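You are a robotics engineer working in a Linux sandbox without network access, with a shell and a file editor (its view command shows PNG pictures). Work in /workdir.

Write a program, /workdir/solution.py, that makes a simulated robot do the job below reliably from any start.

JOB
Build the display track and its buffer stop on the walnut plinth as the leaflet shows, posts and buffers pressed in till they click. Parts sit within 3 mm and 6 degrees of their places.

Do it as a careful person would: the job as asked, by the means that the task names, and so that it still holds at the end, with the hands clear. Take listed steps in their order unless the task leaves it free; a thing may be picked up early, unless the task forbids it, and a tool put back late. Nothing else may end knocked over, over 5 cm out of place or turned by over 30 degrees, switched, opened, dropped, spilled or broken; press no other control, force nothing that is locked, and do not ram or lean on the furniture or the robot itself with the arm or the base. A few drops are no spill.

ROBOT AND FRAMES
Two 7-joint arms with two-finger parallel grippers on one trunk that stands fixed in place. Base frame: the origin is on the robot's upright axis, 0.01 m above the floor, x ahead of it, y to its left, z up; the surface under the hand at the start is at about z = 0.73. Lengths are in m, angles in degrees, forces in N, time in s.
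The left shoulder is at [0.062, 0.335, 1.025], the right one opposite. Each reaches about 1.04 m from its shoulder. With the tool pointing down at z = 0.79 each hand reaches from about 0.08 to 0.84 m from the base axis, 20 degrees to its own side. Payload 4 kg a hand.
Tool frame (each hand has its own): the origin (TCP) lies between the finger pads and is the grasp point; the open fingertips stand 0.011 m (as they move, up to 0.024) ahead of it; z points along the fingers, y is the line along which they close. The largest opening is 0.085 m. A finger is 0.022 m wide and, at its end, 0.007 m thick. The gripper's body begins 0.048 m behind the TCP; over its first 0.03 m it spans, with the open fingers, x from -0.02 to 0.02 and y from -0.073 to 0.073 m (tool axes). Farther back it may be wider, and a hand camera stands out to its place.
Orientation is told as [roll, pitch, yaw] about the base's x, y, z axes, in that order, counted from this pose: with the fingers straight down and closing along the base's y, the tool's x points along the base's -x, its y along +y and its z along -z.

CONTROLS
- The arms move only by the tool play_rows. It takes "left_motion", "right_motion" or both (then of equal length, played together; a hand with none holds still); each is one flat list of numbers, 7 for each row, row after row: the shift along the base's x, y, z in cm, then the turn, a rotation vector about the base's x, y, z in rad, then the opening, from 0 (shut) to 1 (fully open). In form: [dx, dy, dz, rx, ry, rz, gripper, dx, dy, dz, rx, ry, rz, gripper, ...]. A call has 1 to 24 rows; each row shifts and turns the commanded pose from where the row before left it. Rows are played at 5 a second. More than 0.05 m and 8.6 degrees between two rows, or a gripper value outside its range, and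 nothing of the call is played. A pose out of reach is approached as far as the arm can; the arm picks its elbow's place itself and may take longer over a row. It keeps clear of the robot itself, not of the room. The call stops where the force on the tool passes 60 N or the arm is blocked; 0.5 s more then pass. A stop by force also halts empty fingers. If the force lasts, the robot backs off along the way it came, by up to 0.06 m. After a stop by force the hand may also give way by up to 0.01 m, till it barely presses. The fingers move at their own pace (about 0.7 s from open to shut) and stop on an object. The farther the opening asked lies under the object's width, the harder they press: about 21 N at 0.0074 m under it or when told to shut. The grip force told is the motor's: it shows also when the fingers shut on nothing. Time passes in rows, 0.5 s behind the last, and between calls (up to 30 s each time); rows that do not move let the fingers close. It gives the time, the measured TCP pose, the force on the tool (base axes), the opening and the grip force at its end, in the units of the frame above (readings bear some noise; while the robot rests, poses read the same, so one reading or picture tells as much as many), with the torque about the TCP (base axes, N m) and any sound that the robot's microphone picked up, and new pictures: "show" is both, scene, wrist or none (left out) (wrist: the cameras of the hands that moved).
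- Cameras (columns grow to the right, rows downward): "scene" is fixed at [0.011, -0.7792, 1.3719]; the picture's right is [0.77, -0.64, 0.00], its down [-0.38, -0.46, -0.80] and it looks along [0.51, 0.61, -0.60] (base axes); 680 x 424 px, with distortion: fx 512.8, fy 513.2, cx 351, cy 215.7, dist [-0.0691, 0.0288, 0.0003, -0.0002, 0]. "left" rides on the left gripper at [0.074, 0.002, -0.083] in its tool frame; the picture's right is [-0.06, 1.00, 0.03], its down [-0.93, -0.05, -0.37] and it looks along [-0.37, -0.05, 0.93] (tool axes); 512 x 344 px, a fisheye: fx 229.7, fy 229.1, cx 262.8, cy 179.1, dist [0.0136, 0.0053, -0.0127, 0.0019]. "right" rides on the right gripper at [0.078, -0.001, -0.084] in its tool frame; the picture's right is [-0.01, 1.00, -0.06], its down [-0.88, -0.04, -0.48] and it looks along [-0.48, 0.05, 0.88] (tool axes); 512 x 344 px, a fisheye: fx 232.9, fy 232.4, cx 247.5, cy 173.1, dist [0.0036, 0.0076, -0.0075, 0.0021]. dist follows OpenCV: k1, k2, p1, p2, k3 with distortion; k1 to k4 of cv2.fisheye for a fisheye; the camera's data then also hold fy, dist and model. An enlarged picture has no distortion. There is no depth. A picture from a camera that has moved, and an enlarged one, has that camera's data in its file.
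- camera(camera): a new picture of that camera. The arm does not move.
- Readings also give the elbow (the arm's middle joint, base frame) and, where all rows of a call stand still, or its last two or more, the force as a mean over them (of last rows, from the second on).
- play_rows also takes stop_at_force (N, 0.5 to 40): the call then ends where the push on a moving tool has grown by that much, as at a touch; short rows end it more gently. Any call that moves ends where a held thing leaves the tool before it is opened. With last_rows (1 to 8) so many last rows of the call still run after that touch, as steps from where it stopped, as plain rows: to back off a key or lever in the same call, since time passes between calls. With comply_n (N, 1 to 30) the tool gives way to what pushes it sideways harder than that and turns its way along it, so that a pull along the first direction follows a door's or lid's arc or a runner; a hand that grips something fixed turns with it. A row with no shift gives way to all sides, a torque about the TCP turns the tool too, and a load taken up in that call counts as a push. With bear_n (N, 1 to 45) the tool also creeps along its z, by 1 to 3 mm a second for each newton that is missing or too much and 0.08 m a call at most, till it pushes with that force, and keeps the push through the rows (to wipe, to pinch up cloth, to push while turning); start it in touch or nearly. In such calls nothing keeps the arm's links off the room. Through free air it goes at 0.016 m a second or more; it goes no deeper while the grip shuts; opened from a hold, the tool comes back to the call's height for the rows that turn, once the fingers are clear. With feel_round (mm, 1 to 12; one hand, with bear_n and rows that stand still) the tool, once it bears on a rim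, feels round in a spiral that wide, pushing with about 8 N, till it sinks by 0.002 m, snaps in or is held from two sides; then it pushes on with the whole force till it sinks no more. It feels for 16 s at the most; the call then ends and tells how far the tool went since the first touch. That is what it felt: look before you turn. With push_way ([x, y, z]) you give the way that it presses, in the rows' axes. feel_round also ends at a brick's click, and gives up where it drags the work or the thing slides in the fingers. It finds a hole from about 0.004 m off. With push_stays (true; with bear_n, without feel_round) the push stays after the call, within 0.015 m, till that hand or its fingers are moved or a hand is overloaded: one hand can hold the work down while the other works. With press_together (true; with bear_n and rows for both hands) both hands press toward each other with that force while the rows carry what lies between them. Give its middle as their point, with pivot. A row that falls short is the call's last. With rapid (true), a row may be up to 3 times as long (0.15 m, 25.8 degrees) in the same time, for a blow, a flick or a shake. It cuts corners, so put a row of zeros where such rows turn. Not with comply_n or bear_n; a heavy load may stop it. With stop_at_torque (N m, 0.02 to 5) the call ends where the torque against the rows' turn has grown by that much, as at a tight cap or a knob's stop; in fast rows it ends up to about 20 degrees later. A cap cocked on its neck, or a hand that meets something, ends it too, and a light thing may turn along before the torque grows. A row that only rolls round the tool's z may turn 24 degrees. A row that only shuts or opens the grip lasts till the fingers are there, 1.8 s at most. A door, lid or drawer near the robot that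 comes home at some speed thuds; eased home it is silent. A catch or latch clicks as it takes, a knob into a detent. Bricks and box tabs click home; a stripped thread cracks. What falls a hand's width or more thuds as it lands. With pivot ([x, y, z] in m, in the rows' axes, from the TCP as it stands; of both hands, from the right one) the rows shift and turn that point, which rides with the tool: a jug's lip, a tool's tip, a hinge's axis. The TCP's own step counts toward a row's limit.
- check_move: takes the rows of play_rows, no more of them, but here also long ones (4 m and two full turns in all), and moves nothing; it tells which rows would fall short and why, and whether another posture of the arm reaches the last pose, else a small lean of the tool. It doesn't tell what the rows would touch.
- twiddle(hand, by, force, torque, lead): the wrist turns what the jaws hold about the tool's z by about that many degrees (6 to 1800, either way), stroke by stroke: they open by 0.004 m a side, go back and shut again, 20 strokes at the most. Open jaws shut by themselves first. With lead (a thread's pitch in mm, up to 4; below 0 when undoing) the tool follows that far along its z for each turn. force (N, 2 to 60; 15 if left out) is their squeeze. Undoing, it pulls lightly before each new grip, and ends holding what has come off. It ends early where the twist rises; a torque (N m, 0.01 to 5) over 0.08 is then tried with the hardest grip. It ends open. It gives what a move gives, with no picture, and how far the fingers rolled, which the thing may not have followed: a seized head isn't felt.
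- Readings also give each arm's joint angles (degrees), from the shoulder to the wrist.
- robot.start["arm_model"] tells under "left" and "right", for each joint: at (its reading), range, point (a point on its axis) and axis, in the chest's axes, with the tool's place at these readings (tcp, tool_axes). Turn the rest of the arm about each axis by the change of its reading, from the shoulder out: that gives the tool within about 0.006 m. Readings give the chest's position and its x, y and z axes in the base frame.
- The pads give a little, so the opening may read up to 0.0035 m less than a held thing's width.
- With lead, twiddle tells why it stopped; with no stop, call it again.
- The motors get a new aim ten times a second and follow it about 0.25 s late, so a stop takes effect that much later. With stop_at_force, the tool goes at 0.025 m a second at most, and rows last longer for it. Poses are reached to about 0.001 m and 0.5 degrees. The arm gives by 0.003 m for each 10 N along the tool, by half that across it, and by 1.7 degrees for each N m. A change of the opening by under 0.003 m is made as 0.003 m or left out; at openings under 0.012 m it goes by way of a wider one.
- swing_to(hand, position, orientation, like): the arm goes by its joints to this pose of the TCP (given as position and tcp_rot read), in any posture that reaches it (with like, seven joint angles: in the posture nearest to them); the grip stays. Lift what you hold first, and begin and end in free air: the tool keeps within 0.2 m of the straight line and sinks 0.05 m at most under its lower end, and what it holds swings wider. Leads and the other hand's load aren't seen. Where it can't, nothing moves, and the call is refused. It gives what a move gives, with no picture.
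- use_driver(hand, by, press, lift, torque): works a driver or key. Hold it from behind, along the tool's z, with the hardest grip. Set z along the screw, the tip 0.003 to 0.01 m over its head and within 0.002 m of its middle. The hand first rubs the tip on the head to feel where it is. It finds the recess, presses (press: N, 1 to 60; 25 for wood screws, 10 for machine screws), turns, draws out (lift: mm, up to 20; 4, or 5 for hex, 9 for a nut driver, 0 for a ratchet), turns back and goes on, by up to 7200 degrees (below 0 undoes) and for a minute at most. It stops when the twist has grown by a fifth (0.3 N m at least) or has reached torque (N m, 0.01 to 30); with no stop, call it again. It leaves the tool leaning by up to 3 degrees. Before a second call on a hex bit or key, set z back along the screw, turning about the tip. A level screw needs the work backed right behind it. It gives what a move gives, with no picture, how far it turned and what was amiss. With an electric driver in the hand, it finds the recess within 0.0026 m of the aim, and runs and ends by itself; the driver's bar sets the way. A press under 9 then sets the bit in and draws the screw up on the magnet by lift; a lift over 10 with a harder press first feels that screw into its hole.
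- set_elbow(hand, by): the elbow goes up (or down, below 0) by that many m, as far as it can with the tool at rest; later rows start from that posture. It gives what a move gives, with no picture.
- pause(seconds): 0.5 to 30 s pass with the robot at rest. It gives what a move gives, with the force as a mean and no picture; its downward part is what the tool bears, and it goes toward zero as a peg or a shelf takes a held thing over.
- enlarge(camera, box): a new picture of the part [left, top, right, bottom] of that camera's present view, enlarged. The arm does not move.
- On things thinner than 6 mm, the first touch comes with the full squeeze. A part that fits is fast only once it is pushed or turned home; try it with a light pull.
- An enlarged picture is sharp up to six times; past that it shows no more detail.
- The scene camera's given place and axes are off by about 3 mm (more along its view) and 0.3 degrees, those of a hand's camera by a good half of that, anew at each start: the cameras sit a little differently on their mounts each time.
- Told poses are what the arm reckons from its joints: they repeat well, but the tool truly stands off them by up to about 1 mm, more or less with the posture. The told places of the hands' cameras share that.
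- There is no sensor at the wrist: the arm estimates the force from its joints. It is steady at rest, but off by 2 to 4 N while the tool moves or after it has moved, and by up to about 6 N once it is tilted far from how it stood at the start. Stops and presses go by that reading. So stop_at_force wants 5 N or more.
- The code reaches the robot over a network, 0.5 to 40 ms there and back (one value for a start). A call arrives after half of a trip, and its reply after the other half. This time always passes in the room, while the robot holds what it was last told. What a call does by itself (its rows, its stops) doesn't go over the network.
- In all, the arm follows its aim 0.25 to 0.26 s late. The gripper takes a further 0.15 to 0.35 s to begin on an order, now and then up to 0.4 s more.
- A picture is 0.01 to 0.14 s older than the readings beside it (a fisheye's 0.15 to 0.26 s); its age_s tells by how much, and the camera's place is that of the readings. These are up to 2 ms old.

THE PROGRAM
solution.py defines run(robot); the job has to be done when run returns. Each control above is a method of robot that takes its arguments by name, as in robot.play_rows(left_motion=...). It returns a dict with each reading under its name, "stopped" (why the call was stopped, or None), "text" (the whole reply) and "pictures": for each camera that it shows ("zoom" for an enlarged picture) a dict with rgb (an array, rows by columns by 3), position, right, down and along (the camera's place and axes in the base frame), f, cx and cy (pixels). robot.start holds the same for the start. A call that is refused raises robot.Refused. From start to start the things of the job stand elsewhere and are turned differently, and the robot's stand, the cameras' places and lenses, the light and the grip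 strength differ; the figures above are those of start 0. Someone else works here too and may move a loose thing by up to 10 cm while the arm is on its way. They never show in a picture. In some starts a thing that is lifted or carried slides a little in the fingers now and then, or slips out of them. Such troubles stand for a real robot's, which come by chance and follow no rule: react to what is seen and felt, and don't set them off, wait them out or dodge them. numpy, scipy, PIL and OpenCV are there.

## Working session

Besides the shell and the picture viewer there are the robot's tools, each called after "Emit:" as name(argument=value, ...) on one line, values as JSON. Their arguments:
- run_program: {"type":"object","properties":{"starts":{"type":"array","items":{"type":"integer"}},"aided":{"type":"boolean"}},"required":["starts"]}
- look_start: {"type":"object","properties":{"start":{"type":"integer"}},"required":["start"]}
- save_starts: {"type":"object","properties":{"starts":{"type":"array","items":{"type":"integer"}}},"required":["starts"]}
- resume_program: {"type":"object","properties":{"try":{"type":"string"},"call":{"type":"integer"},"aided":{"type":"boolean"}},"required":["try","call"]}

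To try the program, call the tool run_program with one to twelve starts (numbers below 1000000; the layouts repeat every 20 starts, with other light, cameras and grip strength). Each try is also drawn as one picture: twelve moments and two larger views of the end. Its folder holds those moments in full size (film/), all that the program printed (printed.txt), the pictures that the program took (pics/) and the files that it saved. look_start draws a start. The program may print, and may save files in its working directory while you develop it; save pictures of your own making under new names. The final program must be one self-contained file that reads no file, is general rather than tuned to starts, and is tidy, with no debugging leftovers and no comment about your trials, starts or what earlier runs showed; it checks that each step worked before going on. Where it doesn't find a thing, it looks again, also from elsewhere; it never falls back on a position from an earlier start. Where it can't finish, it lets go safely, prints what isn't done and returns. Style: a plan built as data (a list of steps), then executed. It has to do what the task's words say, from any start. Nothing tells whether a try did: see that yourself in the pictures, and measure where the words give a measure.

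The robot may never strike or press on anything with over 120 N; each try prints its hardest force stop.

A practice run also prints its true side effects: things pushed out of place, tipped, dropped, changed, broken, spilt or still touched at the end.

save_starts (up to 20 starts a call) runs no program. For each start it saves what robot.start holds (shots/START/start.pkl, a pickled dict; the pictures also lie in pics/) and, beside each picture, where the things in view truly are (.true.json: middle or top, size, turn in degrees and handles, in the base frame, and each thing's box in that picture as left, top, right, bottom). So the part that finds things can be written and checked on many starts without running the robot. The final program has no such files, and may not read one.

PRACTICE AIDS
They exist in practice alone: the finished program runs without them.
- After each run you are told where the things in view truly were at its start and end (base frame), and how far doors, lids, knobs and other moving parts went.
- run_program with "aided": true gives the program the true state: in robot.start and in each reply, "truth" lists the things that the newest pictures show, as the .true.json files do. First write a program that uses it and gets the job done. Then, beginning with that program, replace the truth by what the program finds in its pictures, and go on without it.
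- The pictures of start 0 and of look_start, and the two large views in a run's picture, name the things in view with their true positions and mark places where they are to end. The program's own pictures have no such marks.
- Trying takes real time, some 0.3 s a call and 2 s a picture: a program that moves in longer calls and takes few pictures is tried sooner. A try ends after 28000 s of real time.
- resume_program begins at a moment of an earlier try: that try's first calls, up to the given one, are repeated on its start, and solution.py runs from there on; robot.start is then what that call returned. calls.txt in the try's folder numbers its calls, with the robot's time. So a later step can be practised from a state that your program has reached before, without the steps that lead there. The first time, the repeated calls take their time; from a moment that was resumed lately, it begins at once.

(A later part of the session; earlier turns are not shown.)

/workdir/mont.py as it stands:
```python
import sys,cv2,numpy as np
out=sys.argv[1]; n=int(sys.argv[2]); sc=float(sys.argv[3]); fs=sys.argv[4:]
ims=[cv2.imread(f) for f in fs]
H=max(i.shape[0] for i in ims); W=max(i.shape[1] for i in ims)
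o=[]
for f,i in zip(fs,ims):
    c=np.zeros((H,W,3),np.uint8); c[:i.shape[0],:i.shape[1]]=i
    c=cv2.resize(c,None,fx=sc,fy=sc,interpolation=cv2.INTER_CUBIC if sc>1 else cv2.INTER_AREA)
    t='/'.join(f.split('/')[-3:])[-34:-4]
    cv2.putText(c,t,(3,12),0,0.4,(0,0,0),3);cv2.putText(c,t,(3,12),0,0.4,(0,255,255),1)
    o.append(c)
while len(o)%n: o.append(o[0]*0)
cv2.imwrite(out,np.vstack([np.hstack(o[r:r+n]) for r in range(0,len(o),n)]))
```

```bash
cd /workdir && cat src/20_vision.py src/65_scout.py
```

```text
# --------------------------------------------------------------------------
# Vision: pictures, and fitting shapes to the edges in them
# --------------------------------------------------------------------------

@dataclass(eq=False)
class Thing:
    kind: str
    shape: Shape
    pose: np.ndarray

    @property
    def place(self):
        return self.pose[:3, 3]

    @property
    def corners(self):
        return apply(self.pose, self.shape.corners)

    @property
    def middle(self):
        corners = self.shape.corners
        return apply(self.pose, (corners.min(axis=0) + corners.max(axis=0)) / 2)

    def at(self, pose):
        return Thing(self.kind, self.shape, pose)

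    def distance(self, points):
        return self.shape.distance(apply(inverse(self.pose), points))

    def hides(self, points, eye, swell):
        back = inverse(self.pose)
        return self.shape.hides(apply(back, points), apply(back, eye), swell)


class Group:
    """Things that move as one, standing in for a shape."""

    def __init__(self, things):
        self.things = things
        self.corners = np.vstack([thing.corners for thing in things])

    def edges(self, eye):
        points, tangents = [], []
        for thing in self.things:
            own_points, own_tangents = thing.shape.edges(apply(inverse(thing.pose), eye))
            points.append(apply(thing.pose, own_points))
            tangents.append(own_tangents @ thing.pose[:3, :3].T)
        return np.vstack(points), np.vstack(tangents)

    def hides(self, points, eye, swell):
        return np.any([thing.hides(points, eye, swell) for thing in self.things], axis=0)


@dataclass(eq=False)
class Mount:
    """The correction to a hand camera's told pose, in the camera's own frame."""
    offset: np.ndarray = field(default_factory=frame)
    doubt: float = 4 * MM


class View:
    """One picture from a hand camera, with whatever rode on that hand at the time."""

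    def __init__(self, picture, mount, riders):
        self.picture, self.mount, self.riders = picture, mount, riders
        axes = np.array([picture["right"], picture["down"], picture["along"]]).T
        self.told = frame(picture["position"], Rotation.from_matrix(axes).as_matrix())
        self.image = picture["rgb"].astype(np.float32)
        self.blurred = lru_cache(maxsize=6)(partial(cv2.GaussianBlur, self.image, (0, 0)))

    @property
    def pose(self):
        return self.told @ self.mount.offset

    @property
    def eye(self):
        return self.pose[:3, 3]

    def project(self, points):
        return lens_project(self.picture, apply(inverse(self.pose), points))

    def frames(self, points, border=3):
        height, width = self.image.shape[:2]
        pixels = self.project(points)
        ahead = unit(points - self.eye) @ self.pose[:3, 2] > 0.53
        return ahead & np.all((pixels > border) & (pixels < (width - 1 - border, height - 1 - border)), axis=-1)

    def shows(self, points, others=()):
        """Which points lie in the picture with nothing known in front of them."""
        seen = self.frames(points)
        for thing in (*self.riders, *others):
            if seen.any():
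                seen[seen] = ~thing.hides(points[seen], self.eye, self.mount.doubt)
        return seen

    def sample(self, points, image=None):
        pixels = self.project(points).astype(np.float32)
        image = self.image if image is None else image
        return cv2.remap(image, pixels, None, cv2.INTER_LINEAR, borderMode=cv2.BORDER_REPLICATE)


def lens_project(lens, points):
    """Pixels of points given in the camera's frame."""
    flat, depth = points[..., :2], points[..., 2:]
    if lens.get("model") == "fisheye":
        off = np.arctan2(np.linalg.norm(flat, axis=-1, keepdims=True), depth)
        flat = unit(flat) * off * (1 + sum(k * off ** (2 * i + 2) for i, k in enumerate(lens["dist"])))
    else:
        flat = flat / np.maximum(depth, 1e-3)
    return flat * (lens["f"], lens.get("fy", lens["f"])) + (lens["cx"], lens["cy"]) - 0.5


PEAKS = 6


@dataclass
class Probes:
    """Points on a thing's edges, each with the picture's edges found across it and its share in the vote."""
    points: np.ndarray
    normals: np.ndarray
    offsets: np.ndarray
    strengths: np.ndarray
    grain: np.ndarray
    shares: np.ndarray

    @staticmethod
    def joined(sets):
        return Probes(*(np.concatenate(column) for column in zip(*(vars(s).values() for s in sets))))

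    def match(self, moved, blur):
        """For probes moved that far along their normals: each one's best edge and how well it is met."""
        misses = (self.offsets - np.float32(moved)[..., None]) / np.float32(np.maximum(blur, self.grain))[:, None]
        weights = self.strengths * np.exp(-0.5 * np.minimum(misses ** 2, 60))
        best = weights.argmax(axis=-1)
        return self.offsets[np.arange(len(self.offsets)), best], np.take_along_axis(weights, best[..., None], -1)[..., 0]


def probe(thing, view, reach, others=()):
    """Looks across each visible edge point of the thing, that far to either side, for edges."""
    eye = apply(inverse(thing.pose), view.eye)
    points, tangents = thing.shape.edges(eye)
    keep = view.frames(apply(thing.pose, points))
    keep[keep] = ~thing.shape.hides(points[keep], eye, -0.12 * MM)
    points, tangents = apply(thing.pose, points[keep]), tangents[keep] @ thing.pose[:3, :3].T
    normals = np.cross(tangents, unit(points - view.eye))
    keep = view.shows(points, others) & (np.linalg.norm(normals, axis=1) > 0.3)
    points, tangents, normals = points[keep], tangents[keep], unit(normals[keep])
    if not len(points):
        return Probes(points, normals, np.zeros((0, PEAKS)), np.zeros((0, PEAKS)), np.zeros(0), np.zeros(0))
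    pixel = np.median(np.linalg.norm(points - view.eye, axis=1)) / view.picture["f"]
    pace = max(0.7 * pixel, reach / 25)
    count = int(max(reach / pace, 4)) + 2
    across = points[:, None] + np.arange(-count, count + 1)[:, None] * pace * normals[:, None]
    image = view.blurred(round(0.5 + 0.4 * pace / pixel, 1))
    shades = np.mean([view.sample(across + k * pace * tangents[:, None], image) for k in (-2, 0, 2)], axis=0)
    shades = 100 * np.log(shades + 50)
    slope = np.linalg.norm(shades[:, 2:] - shades[:, :-2], axis=-1)
    before, here, after = slope[:, :-2], slope[:, 1:-1], slope[:, 2:]
    peaks = np.where((here > before) & (here >= after), here, 0)
    fine = 0.5 * (after - before) / np.maximum(2 * here - before - after, 1e-6)
    where = (np.arange(2 - count, count - 1) + np.clip(fine, -0.5, 0.5)) * pace
    best = np.argsort(-peaks, axis=1)[:, :PEAKS]
    peaks, where = np.take_along_axis(peaks, best, 1), np.take_along_axis(where, best, 1)
    return Probes(points, normals, np.float32(where), peaks ** 2 / (peaks ** 2 + 6.0 ** 2),
                  np.full(len(points), 1.3 * pace), shares(points, tangents, normals, view.eye, 2.5 * pace))


def shares(points, tangents, normals, eye, width):
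    """Edges that fall together in the picture share one vote."""
    near, far = np.nonzero(cdist(unit(points - eye), unit(points - eye)) < 0.02)
    gaps = points[far] - points[near]
    beside = (np.abs(np.sum(gaps * normals[near], axis=1)) < width) & (np.abs(np.sum(normals[far] * normals[near], axis=1)) > 0.95)
    same = beside & (np.linalg.norm(np.cross(gaps, tangents[near]), axis=1) < 0.6 * MM)
    return np.bincount(near, same) / np.bincount(near, beside)


def settle(probes, rates, doubt, blur, tries=1, pull=0.0):
    """Changes of the unknowns that lay the probes on edges: the best one, and up to two rivals.

    rates tells how each unknown moves each probe, doubt how uncertain each unknown is,
    and pull where its expected value lies.
    """
    rates = rates * doubt
    pull = pull / doubt
    guesses = np.random.default_rng(0).uniform(-1.5, 1.5, (tries, len(doubt)))
    guesses[0] = 0
    for width in blur * np.array([1, 1, 0.7, 0.5, 0.35, 0.25, 0.15, 0]):
        offsets, weights = probes.match(guesses @ rates.T, width)
        weights = 0.2 * weights * probes.shares / np.maximum(width, probes.grain) ** 2
        weighted = weights[:, None, :] * rates.T
        guesses = np.linalg.solve(weighted @ rates + np.eye(len(doubt)),
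                                  weighted @ offsets[..., None] + pull[:, None])[..., 0]
    merits = probes.match(guesses @ rates.T, 0)[1] @ probes.shares - 0.5 * ((guesses - pull) ** 2).sum(axis=1)
    kept = []
    for k in np.argsort(-merits):
        distinct = all(np.abs(rates @ (guesses[k] - other)).max() > blur / 2 for other in kept)
        if not kept or len(kept) < 3 and distinct and merits[k] > 0.88 * merits.max():
            kept.append(guesses[k])
    return np.array(kept) * doubt


def motion_rates(probes, centre):
    return np.hstack([probes.normals, np.cross(probes.points - centre, probes.normals)])


def best_fit(options):
    return max(options, key=lambda option: option[1], default=(None, 0))


def best_few(options):
    return sorted(options, key=lambda option: -option[1])[:3]


def fit(thing, views, doubt, others=(), axes=np.eye(3)):
    """The thing moved onto its edges in the views, and a score from 0 to 1.

    doubt is the uncertainty of its pose, along and about the given axes. The score is made of the
    share of all edges found, and the share found of those that pin down its loosest motion.
    """
    radius = np.linalg.norm(thing.corners - thing.middle, axis=1).max()
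    reach = 2 * np.hypot(doubt[:3].max(), radius * doubt[3:].max())
    basis = np.kron(np.eye(2), axes)

    def refine(thing, moved, spans):
        centre = thing.middle
        probes = Probes.joined([probe(thing, view, spans[0], others) for view in views])
        if len(probes.points) < 20:
            return thing, 0.0
        rates = motion_rates(probes, centre) @ basis
        steps = settle(probes, rates, doubt, spans[0] / 4, 60 if spans[0] == reach else 1, -moved)
        things = [thing.at(stepped(frame(centre), basis @ step) @ frame(-centre) @ thing.pose) for step in steps]
        if spans[1:]:
            return best_fit(refine(thing, moved + step, spans[1:]) for thing, step in zip(things, steps))
        met = probes.match(rates @ steps[0], 0.3 * MM)[1] * probes.shares
        share = met.sum() / probes.shares.sum()
        rates = rates / np.repeat((1, radius), 3)
        weakest = eigvalsh(rates.T * met @ rates + 0.5 * share * np.eye(6), rates.T * probes.shares @ rates + 0.5 * np.eye(6))[0]
        things[0].dbg = share, weakest
        return things[0], (share + weakest) / 2 - 0.004 * np.sum(((moved + steps[0]) / doubt) ** 2)

    return refine(thing, np.zeros(6), (reach, reach / 3, min(reach / 4, 1.2 * MM)))


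def calibrate(plinth, scale, views):
    """Corrects the cameras' mounts from views of the plinth; gives the plinth and the kit's scale."""
    mounts = list(dict.fromkeys(view.mount for view in views))
    doubt = np.r_[spread(20, 5), 0.05, np.tile(spread(4, 0.3), len(mounts))]
    for slack in (spread(5, 1), spread(2.5, 0.5), spread(1, 0.3)):
        normal, right, used = np.diag(doubt ** -2), np.zeros(len(doubt)), []
        for view in views:
            seen, score = fit(plinth, [view], slack)
            note("cal", round(score, 2))
            if score < 0.5:
                continue
            probes = probe(seen, view, 1.2 * MM)
            offsets, weights = probes.match(np.zeros(len(probes.points)), 0.3 * MM)
            expected = apply(plinth.pose @ inverse(seen.pose), probes.points)
            camera = -motion_rates(probes, view.eye) @ np.kron(np.eye(2), view.pose[:3, :3])
            rates = np.column_stack([motion_rates(probes, plinth.place),
                                     np.sum((expected - plinth.place) * probes.normals, axis=1),
                                     *(camera * (mount is view.mount) for mount in mounts)])
            weighted = rates.T * weights * probes.shares / (1.3 * MM) ** 2
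            normal += weighted @ rates
            right += weighted @ (offsets + np.sum((probes.points - expected) * probes.normals, axis=1))
            used.append(view.mount)
        change = np.linalg.solve(normal, right)
        scale *= 1 + change[6]
        plinth = Thing("plinth", plinth_shape(scale), stepped(plinth.pose, change))
        for mount, step in zip(mounts, change[7:].reshape(-1, 6)):
            mount.offset = mount.offset @ stepped(frame(), step)
    if min(used.count(mount) for mount in mounts) < 3:
        raise Setback("the plinth was not seen clearly enough")
    for mount in mounts:
        mount.doubt = 0.7 * MM
    return plinth, scale


# --------------------------------------------------------------------------
# Moving about and finding things
# --------------------------------------------------------------------------

ROUGH_TABLE = Thing("table", Shape().block((300, 760), (-400, 400), (-200, 0)), frame((0, 0, 0.735)))
OVERVIEWS = [(0.38, 0.22, 15), (0.42, 0.16, 25), (0.34, 0.3, 5)]
CALIBRATION_POSES = [(0, 0.09, 0.08, 0, -20, 20), (-0.02, 0.07, 0.09, -25, 0, 100),
                     (-0.02, 0.09, 0.09, 15, 0, 100), (-0.04, 0.07, 0.11, 0, -10, 170)]
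SEARCH_SPOTS = [(0.12, 0), (0.14, -0.31), (0.36, -0.31), (0.14, 0.33), (0.36, 0.33), (0.28, 0), (0.25, 0.55)]
POOR_FIT, FAIR_FIT, GOOD_FIT, SURE_FIT, CLEAR_FIT = 0.33, 0.37, 0.45, 0.54, 0.62
SIGHT_LINES = np.array([(0.03, 0, 0.33), (-0.1, 0.1, 0.27), (-0.1, -0.1, 0.27), (0.1, 0.05, 0.25), (-0.16, 0, 0.22)])


class Scout:
    """Moves both arms through free air, and keeps the bench up to date with what their cameras find."""

    def __init__(self, robot):
        self.arms = [Arm(robot, hand) for hand in HANDS]
        self.bench = None

    def other(self, arm):
        return self.arms[arm is self.arms[0]]

    def room_for(self, arm):
        other = self.other(arm)
        return self.bench.room(extra=other.body(other.pose, other.width) + other.carried(other.pose))

    def follow_route(self, arm, goal):
        arm.aim = shifted(arm.aim, arm.pose[:3, 3] - arm.aim[:3, 3])
        poses = next(filter(arm.can_follow, itertools.islice(routes(arm, self.room_for(arm), goal), 12)), None)
        return poses is not None and arm.move(*poses) and np.all(np.less(apart(arm.pose, goal), (5 * MM, 2.5)))

    def travel(self, arm, goal):
        """Brings the tool to the goal; where no route does, the arm takes a new posture high up first."""
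        if self.follow_route(arm, goal):
            return
        note("NO ROUTE", arm.hand, ps(arm.pose), ps(goal))
        high = frame((0.4, 0.3 * arm.side, self.bench.height + 0.26))
        waits = [frame(high[:3, 3], arm.aim[:3, :3]), *(high @ turn(Z, yaw * arm.side) @ FINGERS_DOWN for yaw in (0, 150))]
        if any(self.follow_route(arm, wait) for wait in waits):
            arm.swing(waits[-1])
            if self.follow_route(arm, goal):
                return
        arm.snags.append(goal)
        raise Setback(f"the {arm.hand} hand has no free way")

    def park(self, arm):
        goal = frame((0.32, 0.5 * arm.side, self.bench.height + 0.24)) @ turn(Z, 90 * arm.side) @ FINGERS_DOWN
        if apart(arm.pose, goal)[0] > 20 * MM:
            self.travel(arm, goal)

    def go_look(self, target, offset):
        arm, tool = plan_vantage(self.arms, self.bench.room(), target, offset)
        self.park(self.other(arm))
        self.travel(arm, tool)
        arm.set_jaws(FULL_OPENING)
        return arm

    def look_from_aside(self, holder):
        """A picture of what one hand holds, taken by the other from across the pads."""
        arm, part = self.other(holder), holder.carried(holder.pose)[0]
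        across = holder.pose[:3, 1] * np.sign(holder.pose[:3, 1] @ (-1, arm.side, 0))
        _, tool = plan_vantage([arm], self.room_for(arm), part.middle, 0.23 * across + (0, 0.08 * arm.side, 0.15))
        if apart(arm.pose, tool)[0] > 40 * MM:
            self.travel(arm, tool)
            arm.set_jaws(FULL_OPENING)
        view = arm.look(around(part.corners, 45 * MM))
        view.riders += holder.body(holder.pose, holder.width)
        work = self.bench.work()
        seen, score = fit(work, [view], spread(1.5, 0.3), [part])
        if score > FAIR_FIT:
            view.told = work.pose @ inverse(seen.pose) @ view.told
        return view

    def lay_out(self, plinth, scale, views):
        bench = Bench(plinth, scale)
        rough = ROUGH_TABLE.at(frame(bench.height * Z))
        bench.table = find_table([Chart(view, rough, [plinth]) for view in views], plinth)
        bench.fixtures["leaflet"] = find_leaflet(views, bench.table, [plinth])
        self.bench = bench

    def get_bearings(self, x, y, lean):
        """Finds the plinth, the table and the leaflet, and sets both cameras true on the plinth."""
        for arm in self.arms:
            arm.swing(frame((x, y * arm.side, 1.06)) @ turn(Y, -lean) @ FINGERS_DOWN)
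        views, close_ups = [arm.look() for arm in self.arms], []
        self.lay_out(*find_plinth(views, ROUGH_TABLE), views)
        centre = facing(self.bench.plinth)
        for arm in self.arms:
            self.park(self.other(arm))
            half = apply(centre, np.array([(x, y * arm.side, 0) for x in (-0.08, 0.08) for y in (-0.05, 0.18)]))
            for x, y, z, roll, pitch, yaw in CALIBRATION_POSES:
                wish = (centre @ frame((x, y * arm.side, z)) @ turn(X, roll * arm.side) @ turn(Y, pitch)
                        @ turn(Z, yaw * arm.side) @ FINGERS_DOWN)
                with suppress(Setback):
                    self.travel(arm, within_reach(arm, self.bench.room(), wish, half.mean(axis=0)))
                    close_ups.append(arm.look(half))
        self.lay_out(*calibrate(self.bench.plinth, self.bench.scale, close_ups), views)
        return views

    def scan(self, target, offset, thorough):
        """Looks at a place and notes the missing things that are there.

        A thorough scan also tries things lying on top of others, and takes a second look at doubtful ones.
        """
        bench = self.bench
        arm = self.go_look(target, offset)
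        view = arm.look()
        chart, doubtful = Chart(view, bench.table, bench.things()), []
        for kind in KINDS:
            likely = []
            for guess, slotted in self.guesses(kind, chart):
                if bench.missing()[kind] and self.in_sight(guess, view):
                    close_up = arm.look(around(guess.corners, 15 * MM))
                    thing, score = (in_slot(guess, close_up, bench) if slotted
                                    else identify(guess, [close_up], bench, thorough))
                    judge(self, guess, slotted, view, close_up, thing, score)
                    on_table = thing.corners[:, 2].min() < bench.height + 2 * MM
                    if score > GOOD_FIT and slotted or score > CLEAR_FIT and on_table:
                        bench.add(thing)
                    elif score > SURE_FIT and on_table:
                        likely.append((thing, score))
                    elif score > POOR_FIT and thorough:
                        doubtful.append((thing, score, close_up))
            for thing, _ in best_few(likely):
                if bench.missing()[kind]:
                    bench.add(thing)
        for guess, _, close_up in best_few(doubtful):
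            if bench.missing()[guess.kind]:
                self.confirm(guess, close_up)
        return view

    def guesses(self, kind, chart):
        """Where missing things of a kind may be: in their stand, or where the chart suggests."""
        bench = self.bench
        yield from ((slot, True) for slot in bench.slots(kind))
        if bench.missing()[kind]:
            found = chart.candidates(kind, bench.shapes[kind], bench.missing()[kind] + 2, bench.things())
            yield from ((guess, False) for guess, merit in found if merit > 0.08)

    def in_sight(self, guess, view):
        alike = [thing for thing in self.bench.things() if thing.kind in (guess.kind, "leaflet")]
        return (view.frames(guess.corners).all() and angle(view.eye - guess.middle, Z) < 50
                and view.shows(apply(guess.pose, guess.shape.core()), alike).mean() > 0.6)

    def confirm(self, guess, first):
        """Takes a second look at a doubtful thing from another side, and notes it if it is there."""
        lines = SIGHT_LINES[1:] @ self.bench.table.pose[:3, :3].T
        line = min(lines, key=lambda line: abs(angle(line, first.eye - guess.middle) - 35))
        arm = self.go_look(guess.middle, 0.85 * line)
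        views = [first, arm.look(around(guess.corners, 15 * MM))]
        thing, score = identify(guess, views, self.bench, True)
        judge(self, guess, 2, first, views[1], thing, score)
        if score > GOOD_FIT:
            self.bench.add(thing)

    def search(self, done, spots=None, lines=SIGHT_LINES, thorough=True):
        """Looks at the spots, or else all over the work place, from one side after another until done."""
        spots = spots or [self.bench.spot(*spot) for spot in SEARCH_SPOTS]
        views = []
        for line, spot in itertools.product(lines, spots):
            if not done():
                with suppress(Setback):
                    views.append(self.scan(spot, self.bench.table.pose[:3, :3] @ line, thorough))
        return views

    def survey(self):
        """Finds the plinth and what lies round it."""
        for overview in OVERVIEWS:
            with suppress(Setback):
                views = self.get_bearings(*overview)
                views += self.search(lambda: not self.bench.missing(), lines=SIGHT_LINES[:2], thorough=False)
                self.bench.fixtures["leaflet"] = find_leaflet(views, self.bench.table, [self.bench.plinth])
                return
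        raise Setback("the plinth was not found")

    def find_parts(self, kind):
        """The loose parts of a kind. A lost one is sought where it was last seen; everywhere, if no other is left."""
        bench = self.bench

        def parts():
            return [part for part in bench.loose if part.kind == kind]

        if bench.missing()[kind] and kind in bench.last_seen:
            self.search(lambda: not bench.missing()[kind], [bench.last_seen[kind]], SIGHT_LINES[:3])
        if not parts():
            self.search(parts, lines=SIGHT_LINES[:1])
        if not parts():
            bench.loose, bench.fixtures = [], {"leaflet": bench.fixtures["leaflet"]}
            self.search(lambda: not bench.missing())
        if not parts():
            raise Setback(f"no {kind} was found")
        return parts()

    def find_work(self):
        """Finds the plinth again, with all that is built on it."""
        bench = self.bench
        for line in SIGHT_LINES[:3]:
            arm, work = self.go_look(bench.plinth.place, line), bench.work()
            options = [fit(work, [arm.look(around(work.corners, 20 * MM))], sliding(6, 2), bench.loose)]
            if options[0][1] < SURE_FIT:
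                chart = Chart(arm.look(), bench.table, [*bench.fixtures.values(), *bench.loose])
                for guess, _ in chart.candidates("plinth", bench.plinth.shape, 3):
                    view = arm.look(around(guess.corners, 30 * MM))
                    options += [fit(work.at(guess.pose @ turn(Z, spin)), [view], sliding(10, 3), bench.loose) for spin in HALF]
            work, score = best_fit(options)
            if score > GOOD_FIT:
                bench.plinth.pose = work.pose
                return
        raise Setback("the plinth was not found")
```

```bash
cd /workdir && sed -n '/^def sleeper_shape\|^def plinth_shape/,$p' src/10_shapes.py | head -130; cat src/40_bench.py | sed -n 60,150p; cat /tmp/x.py; cat dev/e6.py | head -80
```

```text
def plinth_shape(scale):
    shape = Shape(scale, 6).board(340, 140, (-20, 0))
    for x in POCKETS:
        shape.loop([(x + a * 8.4, b * 56.4, 0) for a, b in CORNERS])
    for x, y in itertools.product((120, 148), (-52, 52)):
        shape.ring((x, y, 0), 3.15)
    return shape


def sleeper_shape(scale):
    shape = Shape(scale).block((-56, 56), (-8, 8), (-8, 2))
    for xs in ((-56, -40.2), (-31.8, 31.8), (40.2, 56)):
        shape.block(xs, (-8, 8), (-8, 8))
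    half = [(56, -8), (56, 8), (40.2, 8), (39.3, 2), (32.7, 2), (31.8, 8)]
    shape.cut(half + [(-x, z) for x, z in half[::-1]], 16)
    for x in (-43, -29, 29, 43):
        shape.ring((x, 0, 8.1), 1.2, count=10)
    return shape


def rail_shape(scale):
    """The lower edge of the head does not show from above, so it is drawn a little under it."""
    shape = Shape(scale, 1.5).board(264, 6, (-9, 4)).block((-132, 132), (-4, 4), (4, 9))
    top, under = ([(132 * a, y * b, z) for a, b in CORNERS] for y, z in ((4, 9), (3.6, 4)))
    for corner in top:
        shape.line(corner, corner - 5 * Z)
    return shape.loop(top).loop(under)


def post_shape(scale):
    shape = Shape(scale)
    for outline in ([(-24, 0), (24, 0), (24, 11), (9.8, 52), (-24, 52)],
                    [(-24, 0), (-17.3, 0), (-17.3, 66), (-24, 66)],
                    [(-2.7, 11), (24, 11), (5, 66), (-2.7, 66)]):
        shape.solid([(x, y, z) for x, z in outline for y in (-6, 6)])
    shape.cut([(-24, 0), (24, 0), (24, 11), (5, 66), (-2.7, 66), (-2.7, 52),
               (-17.3, 52), (-17.3, 66), (-24, 66)], 12)
    return shape.lathe(PEG, -14).lathe(PEG, 14)


def beam_shape(scale):
    shape = Shape(scale).block((-66, 66), (-7, 7), (-7, 11))
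    for xs in ((-66, -58.3), (-45.7, 45.7), (58.3, 66)):
        shape.block(xs, (-7, 7), (-11, 11))
    half = [(66, 11), (66, -11), (58.3, -11), (58.3, -7), (45.7, -7), (45.7, -11)]
    shape.cut(half + [(-x, z) for x, z in half[::-1]], 14)
    for x in (-30, 30):
        shape.ring((x, 7, 0), 3.2, (X, Z), 16)
    return shape.ring((0, 0, 11), 3.2, count=16)


def buffer_shape(scale):
    return Shape(scale).lathe(PEG + [(7.5, 0), (7.5, 2), (6, 3), (6, 12), (10, 13), (10, 16), (7, 17.5)])


def lantern_shape(scale):
    shape = Shape(scale).lathe(PEG + [(7, 0), (7, 19), (2.5, 24), (2.5, 28)])
    return shape.ring((0, 0, 6), 7, count=22).ring((0, 0, 15), 7, count=22)


def holder_shape(scale):
    shape = Shape(scale, 5).board(130, 130, (-16, 0))
    for y in (-50, 0, 50):
        shape.ring((42, y, 0), 3.4)
    return shape


def rest_shape(scale):
    shape = Shape(scale).block((-60, 60), (-29, 29), (-12, -6))
    for near, far in ((-29, -22.5), (-15.5, 15.5), (22.5, 29)):
        shape.block((-60, 60), (near, far), (-12, 0))
        for x in (-60, 60):
            shape.line((x, near, 0), (x, far, 0))
    for y in (-29, 29):
        shape.line((-60, y, 0), (60, y, 0))
    return shape.loop([(-60, -29, -12), (60, -29, -12), (60, 29, -12), (-60, 29, -12)])


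def leaflet_shape(scale):
    """The leaning board and its stand; the origin is the middle of its foot, x points behind it."""
    shape = Shape(scale, 4).line((0, -200, 3), (0, 200, 3))
    for y in (-200, 200):
        shape.line((0, y, 3), (134, y, 253))
    return shape.solid([(x, y, z) for x, z in ((0, 0), (0, 3), (142, 268), (184, 0)) for y in (-200, 200)])


def wrist_shape(camera):
    """The gripper's body, the wrist and both cameras on it, with room to spare."""
    shape = Shape().lathe([(50, -365), (50, -190), (43, -150), (43, -95)])
    shape.block((-60, -28), (-23, 23), (-126, -77)).block((30, 85), (-50, 50), (-175, -128))
    x, y, z = camera / MM
    return shape.block((35, x + 28), (y - 21, y + 21), (z - 45, z + 9))


@lru_cache(maxsize=None)
def finger_shape(opening):
    """The palm, the fingers and their links in the tool frame, at an opening in whole mm."""
    shape, gap, tip = Shape(), opening / 2, fingertip(opening * MM) / MM
    knuckle = 64 + min(10, 0.17 * opening)
    shape.solid([(x, y * side, z) for x in (-23, 23) for y, z in ((25, -46), (46, -80), (46, -96)) for side in (-1, 1)])
    for side in (-1, 1):
        shape.block((-11, 11), (side * gap, side * (gap + 7)), (tip - 38, tip))
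        shape.block((-8, 8), (side * (gap + 6), side * (gap + 13.5)), (tip - 42, tip - 6))
        shape.solid([(x, side * y, z) for x in (-18, 18) for y, z in
                     ((gap + 1, tip - 38), (gap + 13, tip - 38), (7, -84), (19, -84))])
        shape.solid([(x, side * y, z) for x in (-15, 15) for y, z in
                     ((gap + 10, tip - 39), (gap + 30, tip - 45), (knuckle, tip - 89), (knuckle, tip - 97), (30, -84))])
    return shape


def fingertip(opening):
    """How far the fingertips stand ahead of the TCP at that opening."""
    return np.sqrt(0.0572 ** 2 - (opening / 2 - 0.0055) ** 2) - 0.0329



    def seated(self, step, short=0.0):
        """The step's part as it stands in its seat, or that far short of it."""
        return Thing(step.kind, self.shapes[step.kind], shifted(self.seat(step), -short * self.way(step)))

    def part(self, name):
        return self.built[name].at(self.plinth.pose @ self.built[name].pose)

    def parts(self, but=None):
        return [self.part(name) for name in self.built if name != but]

    def mount(self, name, part):
        self.built[name] = part.at(inverse(self.plinth.pose) @ part.pose)

    def unmount(self, name, part, seen=True):
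        del self.built[name]
        self.lose(part)
        if seen:
            self.loose.append(part)

    def work(self, but=None):
        """The plinth and what is built on it as one thing, standing flat on the table."""
        up = self.plinth.pose[:3, 2]
        pose = turned(self.plinth.pose, np.cross(up, self.upright), angle(up, self.upright))
        pose[2, 3] = self.height + 20 * MM * self.scale
        parts = [part for name, part in self.built.items() if name != but]
        return Thing("work", Group([self.plinth.at(frame()), *parts]), pose)

    def things(self, but=None):
        things = [self.plinth, *self.parts(), *self.fixtures.values(), *self.loose]
        return [thing for thing in things if thing is not but]

    def spot(self, depth, aside):
        """The place on the table that far from its front and that far to the left of the plinth's middle."""
        middle = apply(inverse(self.table.pose), self.plinth.place)[1]
        return apply(self.table.pose, np.array([depth, middle + aside, 0]))

    def free_spots(self, part):
        """A few places with room for the part, well away from the table's edges; the best first."""
        spots = np.array([self.spot(x, y) for x in np.arange(0.08, 0.36, 0.02) for y in np.arange(-0.36, 0.35, 0.02)])
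        gaps = [thing.distance(spots + 5 * MM * Z) for thing in self.things(but=part)]
        gaps = np.min(gaps + [-self.table.distance(spots - 0.1 * Z)], axis=0) - KINDS[part.kind].length * MM / 2
        merits = np.minimum(gaps, 45 * MM) - 0.15 * np.linalg.norm(spots[:, :2] - (0.45, 0), axis=1)
        chosen = []
        for spot in spots[np.argsort(-merits)]:
            if all(np.linalg.norm(spot - other) > 0.12 for other in chosen):
                chosen.append(spot)
        return chosen[:4]

    def room(self, but=None, extra=()):
        """Everything a hand has to keep off, with a wall right behind the table."""
        wall = Thing("wall", SLAB, self.table.pose @ frame((TABLE.corners[:, 0].max() + 20 * MM, 0.5, 1)))
        table = Thing("table", SLAB, frame((0, 0, self.height)))
        return Room([table, wall, *self.things(but), *extra])


class Room:
    """Things to keep clear of."""
    PLENTY = 20 * MM

    def __init__(self, things):
        self.things = things
        self.low = np.array([thing.corners.min(axis=0) for thing in things])
        self.high = np.array([thing.corners.max(axis=0) for thing in things])

    def gap_to(self, points, most=PLENTY, least=0):
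        """The points' clearance; it is exact only between least and most."""
        near = np.all((points.min(axis=0) < self.high + most) & (points.max(axis=0) > self.low - most), axis=1)
        for k in np.flatnonzero(near):
            close = points[points[:, 2] < self.high[k, 2] + most]
            close = close[np.all((close > self.low[k] - most) & (close < self.high[k] + most), axis=1)]
            if len(close):
                most = min(most, self.things[k].distance(close).min())
            if most < least:
                break
        return most

    def gap(self, arm, pose, opening, load=None):
        """The clearance of the arm and its load with the tool at that pose, up to PLENTY."""
        fingers, wrist = arm.body(pose, opening)
        gap = self.gap_to(apply(pose, fingers.shape.skin(4 * MM)))
        if gap > 0:
            gap = min(gap, self.gap_to(apply(pose, wrist.shape.skin(10 * MM)), 24 * MM) - 4 * MM)
        if gap > 0:
            forearm = np.linspace(arm.linkage.wrist(pose), arm.linkage.shoulder, 15)
            gap = min(gap, self.gap_to(forearm, 70 * MM) - 50 * MM)
        if gap > 0 and load:
            gap = self.gap_to(apply(pose @ load.pose, load.shape.skin(4 * MM)), gap)
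        return gap


def run(robot):
    B,steps=resumed(robot,'032_start115',11); step=steps[0]; b=B.bench
    hold=B.fetch(step.kind,b.seat(step),B.helpers(step)); arm=hold.arm; I=Insertion(b,step,hold); o=B.other(arm)
    B.travel(arm, shifted(I.tool(I.depth + 7 * MM), 18 * MM * Z)); B.take_aim(arm,step)
    arm.move(I.tool(I.depth + 7 * MM), stride=10 * MM); B.take_aim(arm,step)
    P=b.seated(step).place; side=b.plinth.pose[:3,1]; side=side*-np.sign(side[0]); o.set_jaws(FULL_OPENING)
    def truth():
        r=robot.camera(camera=arm.hand)
        note('X truth',[(x['name'][-6:],x['centre']) for x in r['truth'] if x['name'] in('black buffer','red stop beam')][:2],b.part('beam').middle*1000,arm.carried(arm.pose)[0].middle*1000, r.get('left_position'),r.get('chest position'),r.get('chest axes'))
    truth()
    for off in (.23*side+(0,-.08,.15),.23*side-.03*I.way+.09*Z,.2*side+.05*I.way+.09*Z,.2*side-.03*I.way+.15*Z):
        _,tool=plan_vantage([o],B.room_for(o),P,off); B.travel(o,tool); part=arm.carried(arm.pose)[0]
        v=o.look(around(part.corners,45*MM)); v.riders+=arm.body(arm.pose,arm.width); d=unit(P-v.eye); out=[]
        for t,others in ((b.work(),[part]),(b.part('beam'),[part]+b.parts(but='beam')),(part,b.things())):
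            s,sc=fit(t,[v],spread(1.5,.3),others); e=apply(s.pose@inverse(t.pose),P)-P; e-=d*(e@side)/(d@side)
            out.append(f'{t.kind} {sc:.2f} x{e@I.way*1000:.1f} z{e[2]*1000:.1f}')
        note('X',(v.eye-P)*1000,out); truth()


LOG=[]
def pack(v): return (v.picture,v.mount.offset,v.riders[0].pose)
def judge(B,guess,slotted,view,close,thing,score):
    thing=thing or guess
    if score>.3: note(f'J {guess.kind} slot{int(slotted)} score {score:.2f} at {thing.middle*1000} up {thing.pose[2,:3]} n{len(LOG)}')
    if len(LOG)<130 and (B.bench.built or B.bench.last_seen or score>.33): LOG.append(dict(kind=guess.kind,pose=guess.pose,slotted=slotted,view=pack(view),close=pack(close),known=[(x.kind,x.pose,x.shape.size*1000) for x in B.bench.things()],table=B.bench.table.pose))
def plan_note(t,parts,seat):
    if t is None: return note('PLAN none',[ps(p.pose) for p in parts])
    lean=lambda T:round(angle(T[:3,2],-Z))
    note(f'PLAN {t.part.kind} at {t.part.middle*1000} up {t.part.pose[2,:3]} {t.pick.arm.hand} lean {lean(t.pick.tool(t.part.pose))} c{t.pick.cost:.0f} -> {t.put.arm.hand} lean {lean(t.put.tool(seat if t.stopover is None else t.stopover))} c{t.put.cost:.0f}','' if t.meeting is None else f'MEET {t.meeting[:3,3]*1000}','' if t.stopover is None else f'STOP {ps(t.stopover)}')
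class suppress:
    def __init__(s,*a): pass
    def __enter__(s): pass
    def __exit__(s,t,e,tb):
        if t is Setback: note('suppressed',e); return True
import builtins
def print(*a): note('PRINT',*a); builtins.print(*a)
def quietly(f):
    def g(*a,**k):
        old=QUIET[0]; QUIET[0]=True
        try: return f(*a,**k)
        finally: QUIET[0]=old
    return g
Scout.scan=quietly(Scout.scan); Scout.survey=quietly(Scout.survey)
STATES=[]
def state(B,tag):
    b=B.bench; P=lambda t:(t.kind,t.pose.copy(),t.shape.size*1000)
    STATES.append(dict(tag=tag,call=_N[0],plinth=P(b.plinth),height=b.height,upright=b.upright,table=b.table.pose,fixtures=[P(t) for t in b.fixtures.values()],loose=[P(t) for t in b.loose],built={n:P(t) for n,t in b.built.items()},last=dict(b.last_seen),
        arms=[dict(offset=a.mount.offset,aim=a.aim,jaws=a.jaws,snags=list(a.snags),reading={k:v for k,v in a.reading.items() if k!='pictures'}) for a in B.arms]))
    pickle.dump((START[0],STATES),open('states.pkl','wb'))
_attempt=Builder.attempt
def attempt(B,step):
    note(f'STEP {step.name} call {_N[0]} state {len(STATES)} cpu {time.process_time():.0f} missing {dict(B.bench.missing())}'); state(B,step.name); CUR[0]=step
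    return _attempt(B,step)
Builder.attempt=attempt
_find=Scout.find_parts
def find_parts(B,kind):
    n=_N[0]; r=_find(B,kind)
    if _N[0]!=n: note('FOUND state',len(STATES)); state(B,CUR[0].name)
    return r
Scout.find_parts=find_parts
START=[None]; CUR=[None]
_run=run
def run(robot):
    START[0]=robot.start
    try: _run(Spy(robot))
    except Exception as e: note(traceback.format_exc()); print("CRASH",repr(e)[:200])
    pickle.dump(LOG,open('seen.pkl','wb'))
def restore(B,S):
    SH=lambda k,s:(leaflet_shape(s) if k=='leaflet' else b.shapes[k])
    k,P,s=S['plinth']; b=B.bench=Bench(Thing(k,plinth_shape(s),P),s); T=lambda e:Thing(e[0],SH(e[0],e[2]),e[1])
    b.height,b.upright,b.table=S['height'],S['upright'],Thing('table',TABLE,S['table'])
    b.fixtures={e[0]:T(e) for e in S['fixtures']}; b.loose=[T(e) for e in S['loose']]; b.built={n:T(e) for n,e in S['built'].items()}; b.last_seen=S['last']
    for a,e in zip(B.arms,S['arms']):
        a.mount.offset,a.mount.doubt,a.aim,a.jaws,a.snags,a.reading=e['offset'],.7*MM,e['aim'],e['jaws'],e['snags'],e['reading']
    return b
def resumed(robot,d,n):
    start,states=pickle.load(open(f'/workdir/runs/{d}/states.pkl','rb')); S=states[n]
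    r=Spy(robot); r.start=START[0]=start; B=Builder(r); restore(B,S); _N[0]=S['call']
    CUR[0]=PLAN[[s.name for s in PLAN].index(S['tag'])]
    return B,PLAN[[s.name for s in PLAN].index(S['tag']):]
```

```bash
cd /workdir && python3 dev/aim.py 032; cat dev/aim.py; ls; ls runs 2>/dev/null | tail -20
```

```text
032_start115 buffer 1 aside moved [-0.2 -1.   1.7] work [ 2.4 -0.8 -0.4] [0.4, 0.7, 0.9] None
032_start115 buffer 1 aside moved [-0.2 -0.2  1. ] work [ 1.2 -1.3  1.1] [0.6, 0.9, 0.6] None
032_start115 buffer 1 aside moved [-0.2 -0.4  1.4] work [ 1.9 -1.5  0.3] [0.5, 0.9, 0.9] None
032_start115 buffer 1 aside moved [-0.  -0.5  0.4] work [0.9 0.6 2.5] [0.7, 0.7, 0.6] None
032_start116 buffer 1 aside moved [-0.   0.2 -0.2] work [-0.1  0.2 -0.2] [1.0, 1.5] (array([  2.6, -12.1,   0.3]), np.float64(28.6))
032_start116 buffer 2 aside moved [-0.5 -0.1 -0.2] work [ 0.   0.6 -0.8] [1.1, 1.4, 4.4] None
032_start117 buffer 1 aside moved [-0.3 -0.  -0.8] work [-3.   0.6 -0.4] [0.5, 1.5, 3.6] None
032_start118 buffer 1 aside moved [ 0.1 -0.2 -0.1] work [-0.1  0.2 -1. ] [2.6] (array([ 0.1, -9.3, -0.3]), np.float64(7.0))
032_start118 buffer 2 aside moved [-0.  -0.1  0.6] work [-1.3 -0.8 -1.6] [1.2, 1.8] (array([  0.6, -10.8,  -1.1]), np.float64(17.0))
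032_start119 buffer 1 aside moved [-0.1 -0.6 -0.3] work [0.1 0.9 0.7] [3.5] (array([ -3.5, -10.8,   0.4]), np.float64(7.6))
032_start119 buffer 2 aside moved [ 0.1 -0.4  0.3] work [ 0.3 -0.1 -0.1] [4.4] (array([ -2.4, -11.1,   0.7]), np.float64(4.4))
032_start120 buffer 1 aside moved [-0.1  0.1  0.5] work [1.2 0.9 0.6] [1.3, 2.1] (array([ -2. , -11.7,   0.7]), np.float64(18.8))
032_start120 buffer 2 aside moved [ 0.2  0.1 -0.8] work [0.8 0.7 0.3] [2.1, 3.6] (array([ -1.5, -14.1,   0.3]), np.float64(7.5))
import sys,glob,re,numpy as np
np.set_printoptions(precision=1,suppress=True)
V=lambda s:np.array(s.split(),float)
for d in sorted(sum((glob.glob(f'/workdir/runs/{a}*') for a in sys.argv[1:]),[])):
    L=open(d+'/trace.txt').read().split('\n'); step=''
    for i,l in enumerate(L):
        if l.startswith('STEP'): step=l[5:13]
        if step.startswith('buffer') and l.startswith('lined') and L[i-2].startswith('lined'):
            h=L[i-1].split()[2]; p0=V(re.search(r'-> \[(.*?)\]',L[i-1])[1])
            fb=[x for x in L[i-30:i] if ' buffer ' in x and 'fit' in x][-1]; fw=[x for x in L[i-30:i] if ' work ' in x][-1]
            pegs=[];snap=None
            for k,x in enumerate(L[i:i+200]):
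                if x.startswith('peg'): pegs.append(round(float(x.split()[2]),1))
                if x.startswith(('PRINT','STEP')) or k>3 and x.startswith('lined'): break
                if 'snap' in x:
                    m=[y for y in L[i+k+1:i+k+12] if y.startswith('  #') and y.split()[2]==h][:4][-1]
                    snap=(V(re.search(r'-> \[(.*?)\]',m)[1])-p0, abs(V(re.search(r'F\[(.*?)\]',x)[1])[1])); break
            print(d[-12:],step,'aside moved',V(re.search(r'\[(.*?)\]',fb)[1]),'work',V(re.search(r'\[(.*?)\]',fw)[1]),pegs,snap)
br.sh
dev
lay.py
mk.sh
mont.py
pics
res.sh
runs
shots
solution.py
src
src_bak016
src_bak020
src_bak024
start0
tr.sh
trace.txt
tv.sh
023_start112
023_start113
023_start114
024_start109
025_start109
026_start109
027_start109
028_start109
029_start109
030_start110
031_start112
032_start115
032_start116
032_start117
032_start118
032_start119
032_start120
033_start115
034_start115
035_start115
```

```bash
cd /workdir; grep -n "^PEG\|^POST_TOP\|^BEAM_OVER" src/10_shapes.py; ls runs/035_start115 runs/035_start115/pics | head -50; cat dev/ok.py; grep "^X" runs/035_start115/trace.txt | cut -c1-200
```

```text
134:POST_TOP, BEAM_OVER_POST = np.array([(1, 0, 66), (-10, 0, 70)]) * MM
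137:PEG = [(2, -9), (3, -7.8), (3, 0)]
runs/035_start115:
calls.txt
f001.jpg
f002.jpg
f003.jpg
f004.jpg
f005.jpg
f006.jpg
f007.jpg
f008.jpg
f009.jpg
f010.jpg
f011.jpg
f012.jpg
f013.jpg
f014.jpg
f015.jpg
f016.jpg
f017.jpg
f018.jpg
f019.jpg
f020.jpg
f021.jpg
film
film.png
pics
printed.txt
solution.py
states.pkl
trace.txt

runs/035_start115/pics:
428_zoom.json
428_zoom.png
432_zoom.json
432_zoom.png
438_zoom.json
438_zoom.png
451_left.json
451_left.png
452_zoom.json
452_zoom.png
456_zoom.json
456_zoom.png
463_zoom.json
463_zoom.png
465_zoom.json
465_zoom.png
468_left.json
468_left.png
# summary of a run from its trace: python3 dev/ok.py 023
import sys,glob,re
for d in sorted(glob.glob(f'/workdir/runs/{sys.argv[1]}_*')):
    t=open(d+'/trace.txt').read()
    calls=re.findall(r'#(\d+) t(\d+)',t)[-1]
    print(d.split('/')[-1],'calls',calls,'cpu',re.findall(r'cpu (\d+)',t)[-1:], 'snaps',t.count('snap'),'thud',t.count('thud'),'noroute',t.count('NO ROUTE'),'supp',t.count('suppressed'),'none',t.count('PLAN none'),'meet',t.count('MEET'),'stop',t.count('STOP'))
X truth [('p beam', [0.641, -0.129, 0.805]), ('buffer', [0.666, -0.1, 0.806])] [ 641.27 -129.76  805.15] [665.58 -99.46 805.16] None None None
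X [-227.01 -113.03  149.87] ['work 0.62 x1.6 z1.2', 'beam 0.64 x1.5 z1.2', 'buffer 0.73 x2.1 z2.6']
X truth [('p beam', [0.641, -0.129, 0.805]), ('buffer', [0.666, -0.1, 0.806])] [ 641.27 -129.76  805.15] [665.58 -99.46 805.16] None None None
X [-231.12   -3.29   91.53] ['work 0.62 x-0.9 z1.0', 'beam 0.74 x-0.6 z1.2', 'buffer 0.64 x-0.4 z2.4']
X truth [('p beam', [0.641, -0.129, 0.805]), ('buffer', [0.666, -0.1, 0.806])] [ 641.27 -129.76  805.15] [665.58 -99.46 805.16] None None None
X [-190.19  -78.36   92.21] ['work 0.63 x0.7 z0.6', 'beam 0.54 x0.6 z0.5', 'buffer 0.68 x1.3 z2.0']
X truth [('p beam', [0.641, -0.129, 0.805]), ('buffer', [0.666, -0.1, 0.805])] [ 641.27 -129.76  805.15] [665.58 -99.46 805.16] None None None
X [-201.34    0.86  151.27] ['work 0.67 x-0.2 z1.9', 'beam 0.79 x0.0 z1.9', 'buffer 0.74 x0.2 z3.2']
X truth [('p beam', [0.641, -0.129, 0.805]), ('buffer', [0.666, -0.1, 0.806])] [ 641.27 -129.76  805.15] [665.58 -99.46 805.16] None None None
```

```bash
cd /workdir && python3 mont.py /tmp/m.png 2 1.0 runs/035_start115/pics/456_zoom.png runs/035_start115/pics/465_zoom.png $(ls runs/035_start115/pics/*zoom.png | tail -4 | head -2); ls runs/035_start115/pics/*zoom.png; cat dev/trace.py | head -70
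```

```text
runs/035_start115/pics/428_zoom.png
runs/035_start115/pics/432_zoom.png
runs/035_start115/pics/438_zoom.png
runs/035_start115/pics/452_zoom.png
runs/035_start115/pics/456_zoom.png
runs/035_start115/pics/463_zoom.png
runs/035_start115/pics/465_zoom.png
runs/035_start115/pics/472_zoom.png
runs/035_start115/pics/476_zoom.png
runs/035_start115/pics/480_zoom.png
runs/035_start115/pics/484_zoom.png

import pickle,time,traceback,os
np.set_printoptions(precision=2,suppress=True,linewidth=200)
_L=open('trace.txt','w'); _N=[0,0]
import builtins
def note(*a): builtins.print(*a,file=_L,flush=True)
def ps(T): return f"{T[:3,3]*1000} {Rotation.from_matrix(T[:3,:3]).as_euler('xyz',degrees=True)}"
class Spy:
    def __init__(s,r): s._r=r; s.start=r.start; s.Refused=r.Refused; s.truth=r.start.get('truth')
    def __getattr__(s,n):
        def f(**k):
            r=getattr(s._r,n)(**k); _N[0]+=1
            if r.get('truth'): s.truth=r['truth']
            if n in('play_rows','swing_to','pause'):
                for h in HANDS:
                    if h+'_motion' in k or k.get('hand')==h:
                        m=np.array(k.get(h+'_motion',[0]*7)).reshape(-1,7); o={a:b for a,b in k.items() if 'motion' not in a and n=='play_rows'}
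                        extra=[l for l in r['text'].split('\n') if l.strip() and not l.startswith(('left_','right_','chest','time_s')) and 'joints allow' not in l]
                        note(f"  #{_N[0]} t{r['time_s']:.0f} {h[0]} n{len(m)} d{m[:,:3].sum(0)*10} {o or ''} -> {np.array(r[h+'_position'])*1000} F{np.array(r[h+'_contact_force'])} w{r[h+'_gripper_width']*1000:.1f} g{r[h+'_grip_force']} J7 {r[h+'_joint angles'][6]} | {' '.join(extra).replace('the force on the tool changed by as much as was asked; the commanded pose now lies on the row','FORCE')[:330]}")
            elif n=='check_move' and 'fall short' in r['text']: note('  check:',r['text'][:300])
            return r
        return f
def draw(things,v,others=(),label=''):
    im=v.picture['rgb'][:,:,::-1].copy()
    for t in things:
        p=probe(t,v,1.2*MM,[o for o in others if o is not t])
        if not len(p.points): continue
        w=p.match(np.zeros(len(p.points)),.3*MM)[1]
        for u,a in zip(v.project(p.points),w):
            cv2.circle(im,tuple(int(c*16) for c in u),12,(0,int(255*min(1,2*a)),int(255*min(1,2-2*a))) if a>.25 else (255,0,255),-1,cv2.LINE_AA,4)
    cv2.putText(im,label,(3,14),0,.5,(0,0,0),3); cv2.putText(im,label,(3,14),0,.5,(0,255,255),1)
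    return im
_fit=fit
def fit(thing,views,doubt,others=(),axes=np.eye(3)):
    t,sc=_fit(thing,views,doubt,others,axes)
    if not QUIET[0]:
        _N[1]+=1; d=step_between(thing.pose,t.pose)
        note(f"  fit{_N[1]} {thing.kind} {sc:.2f} moved {d[:3]*1000} {np.degrees(d[3:])}")
        cv2.imwrite(f'f{_N[1]:03d}.jpg',draw([t],views[-1],others,f'{_N[1]} {thing.kind} {sc:.2f}'),[1,92])
    return t,sc
QUIET=[False]
```

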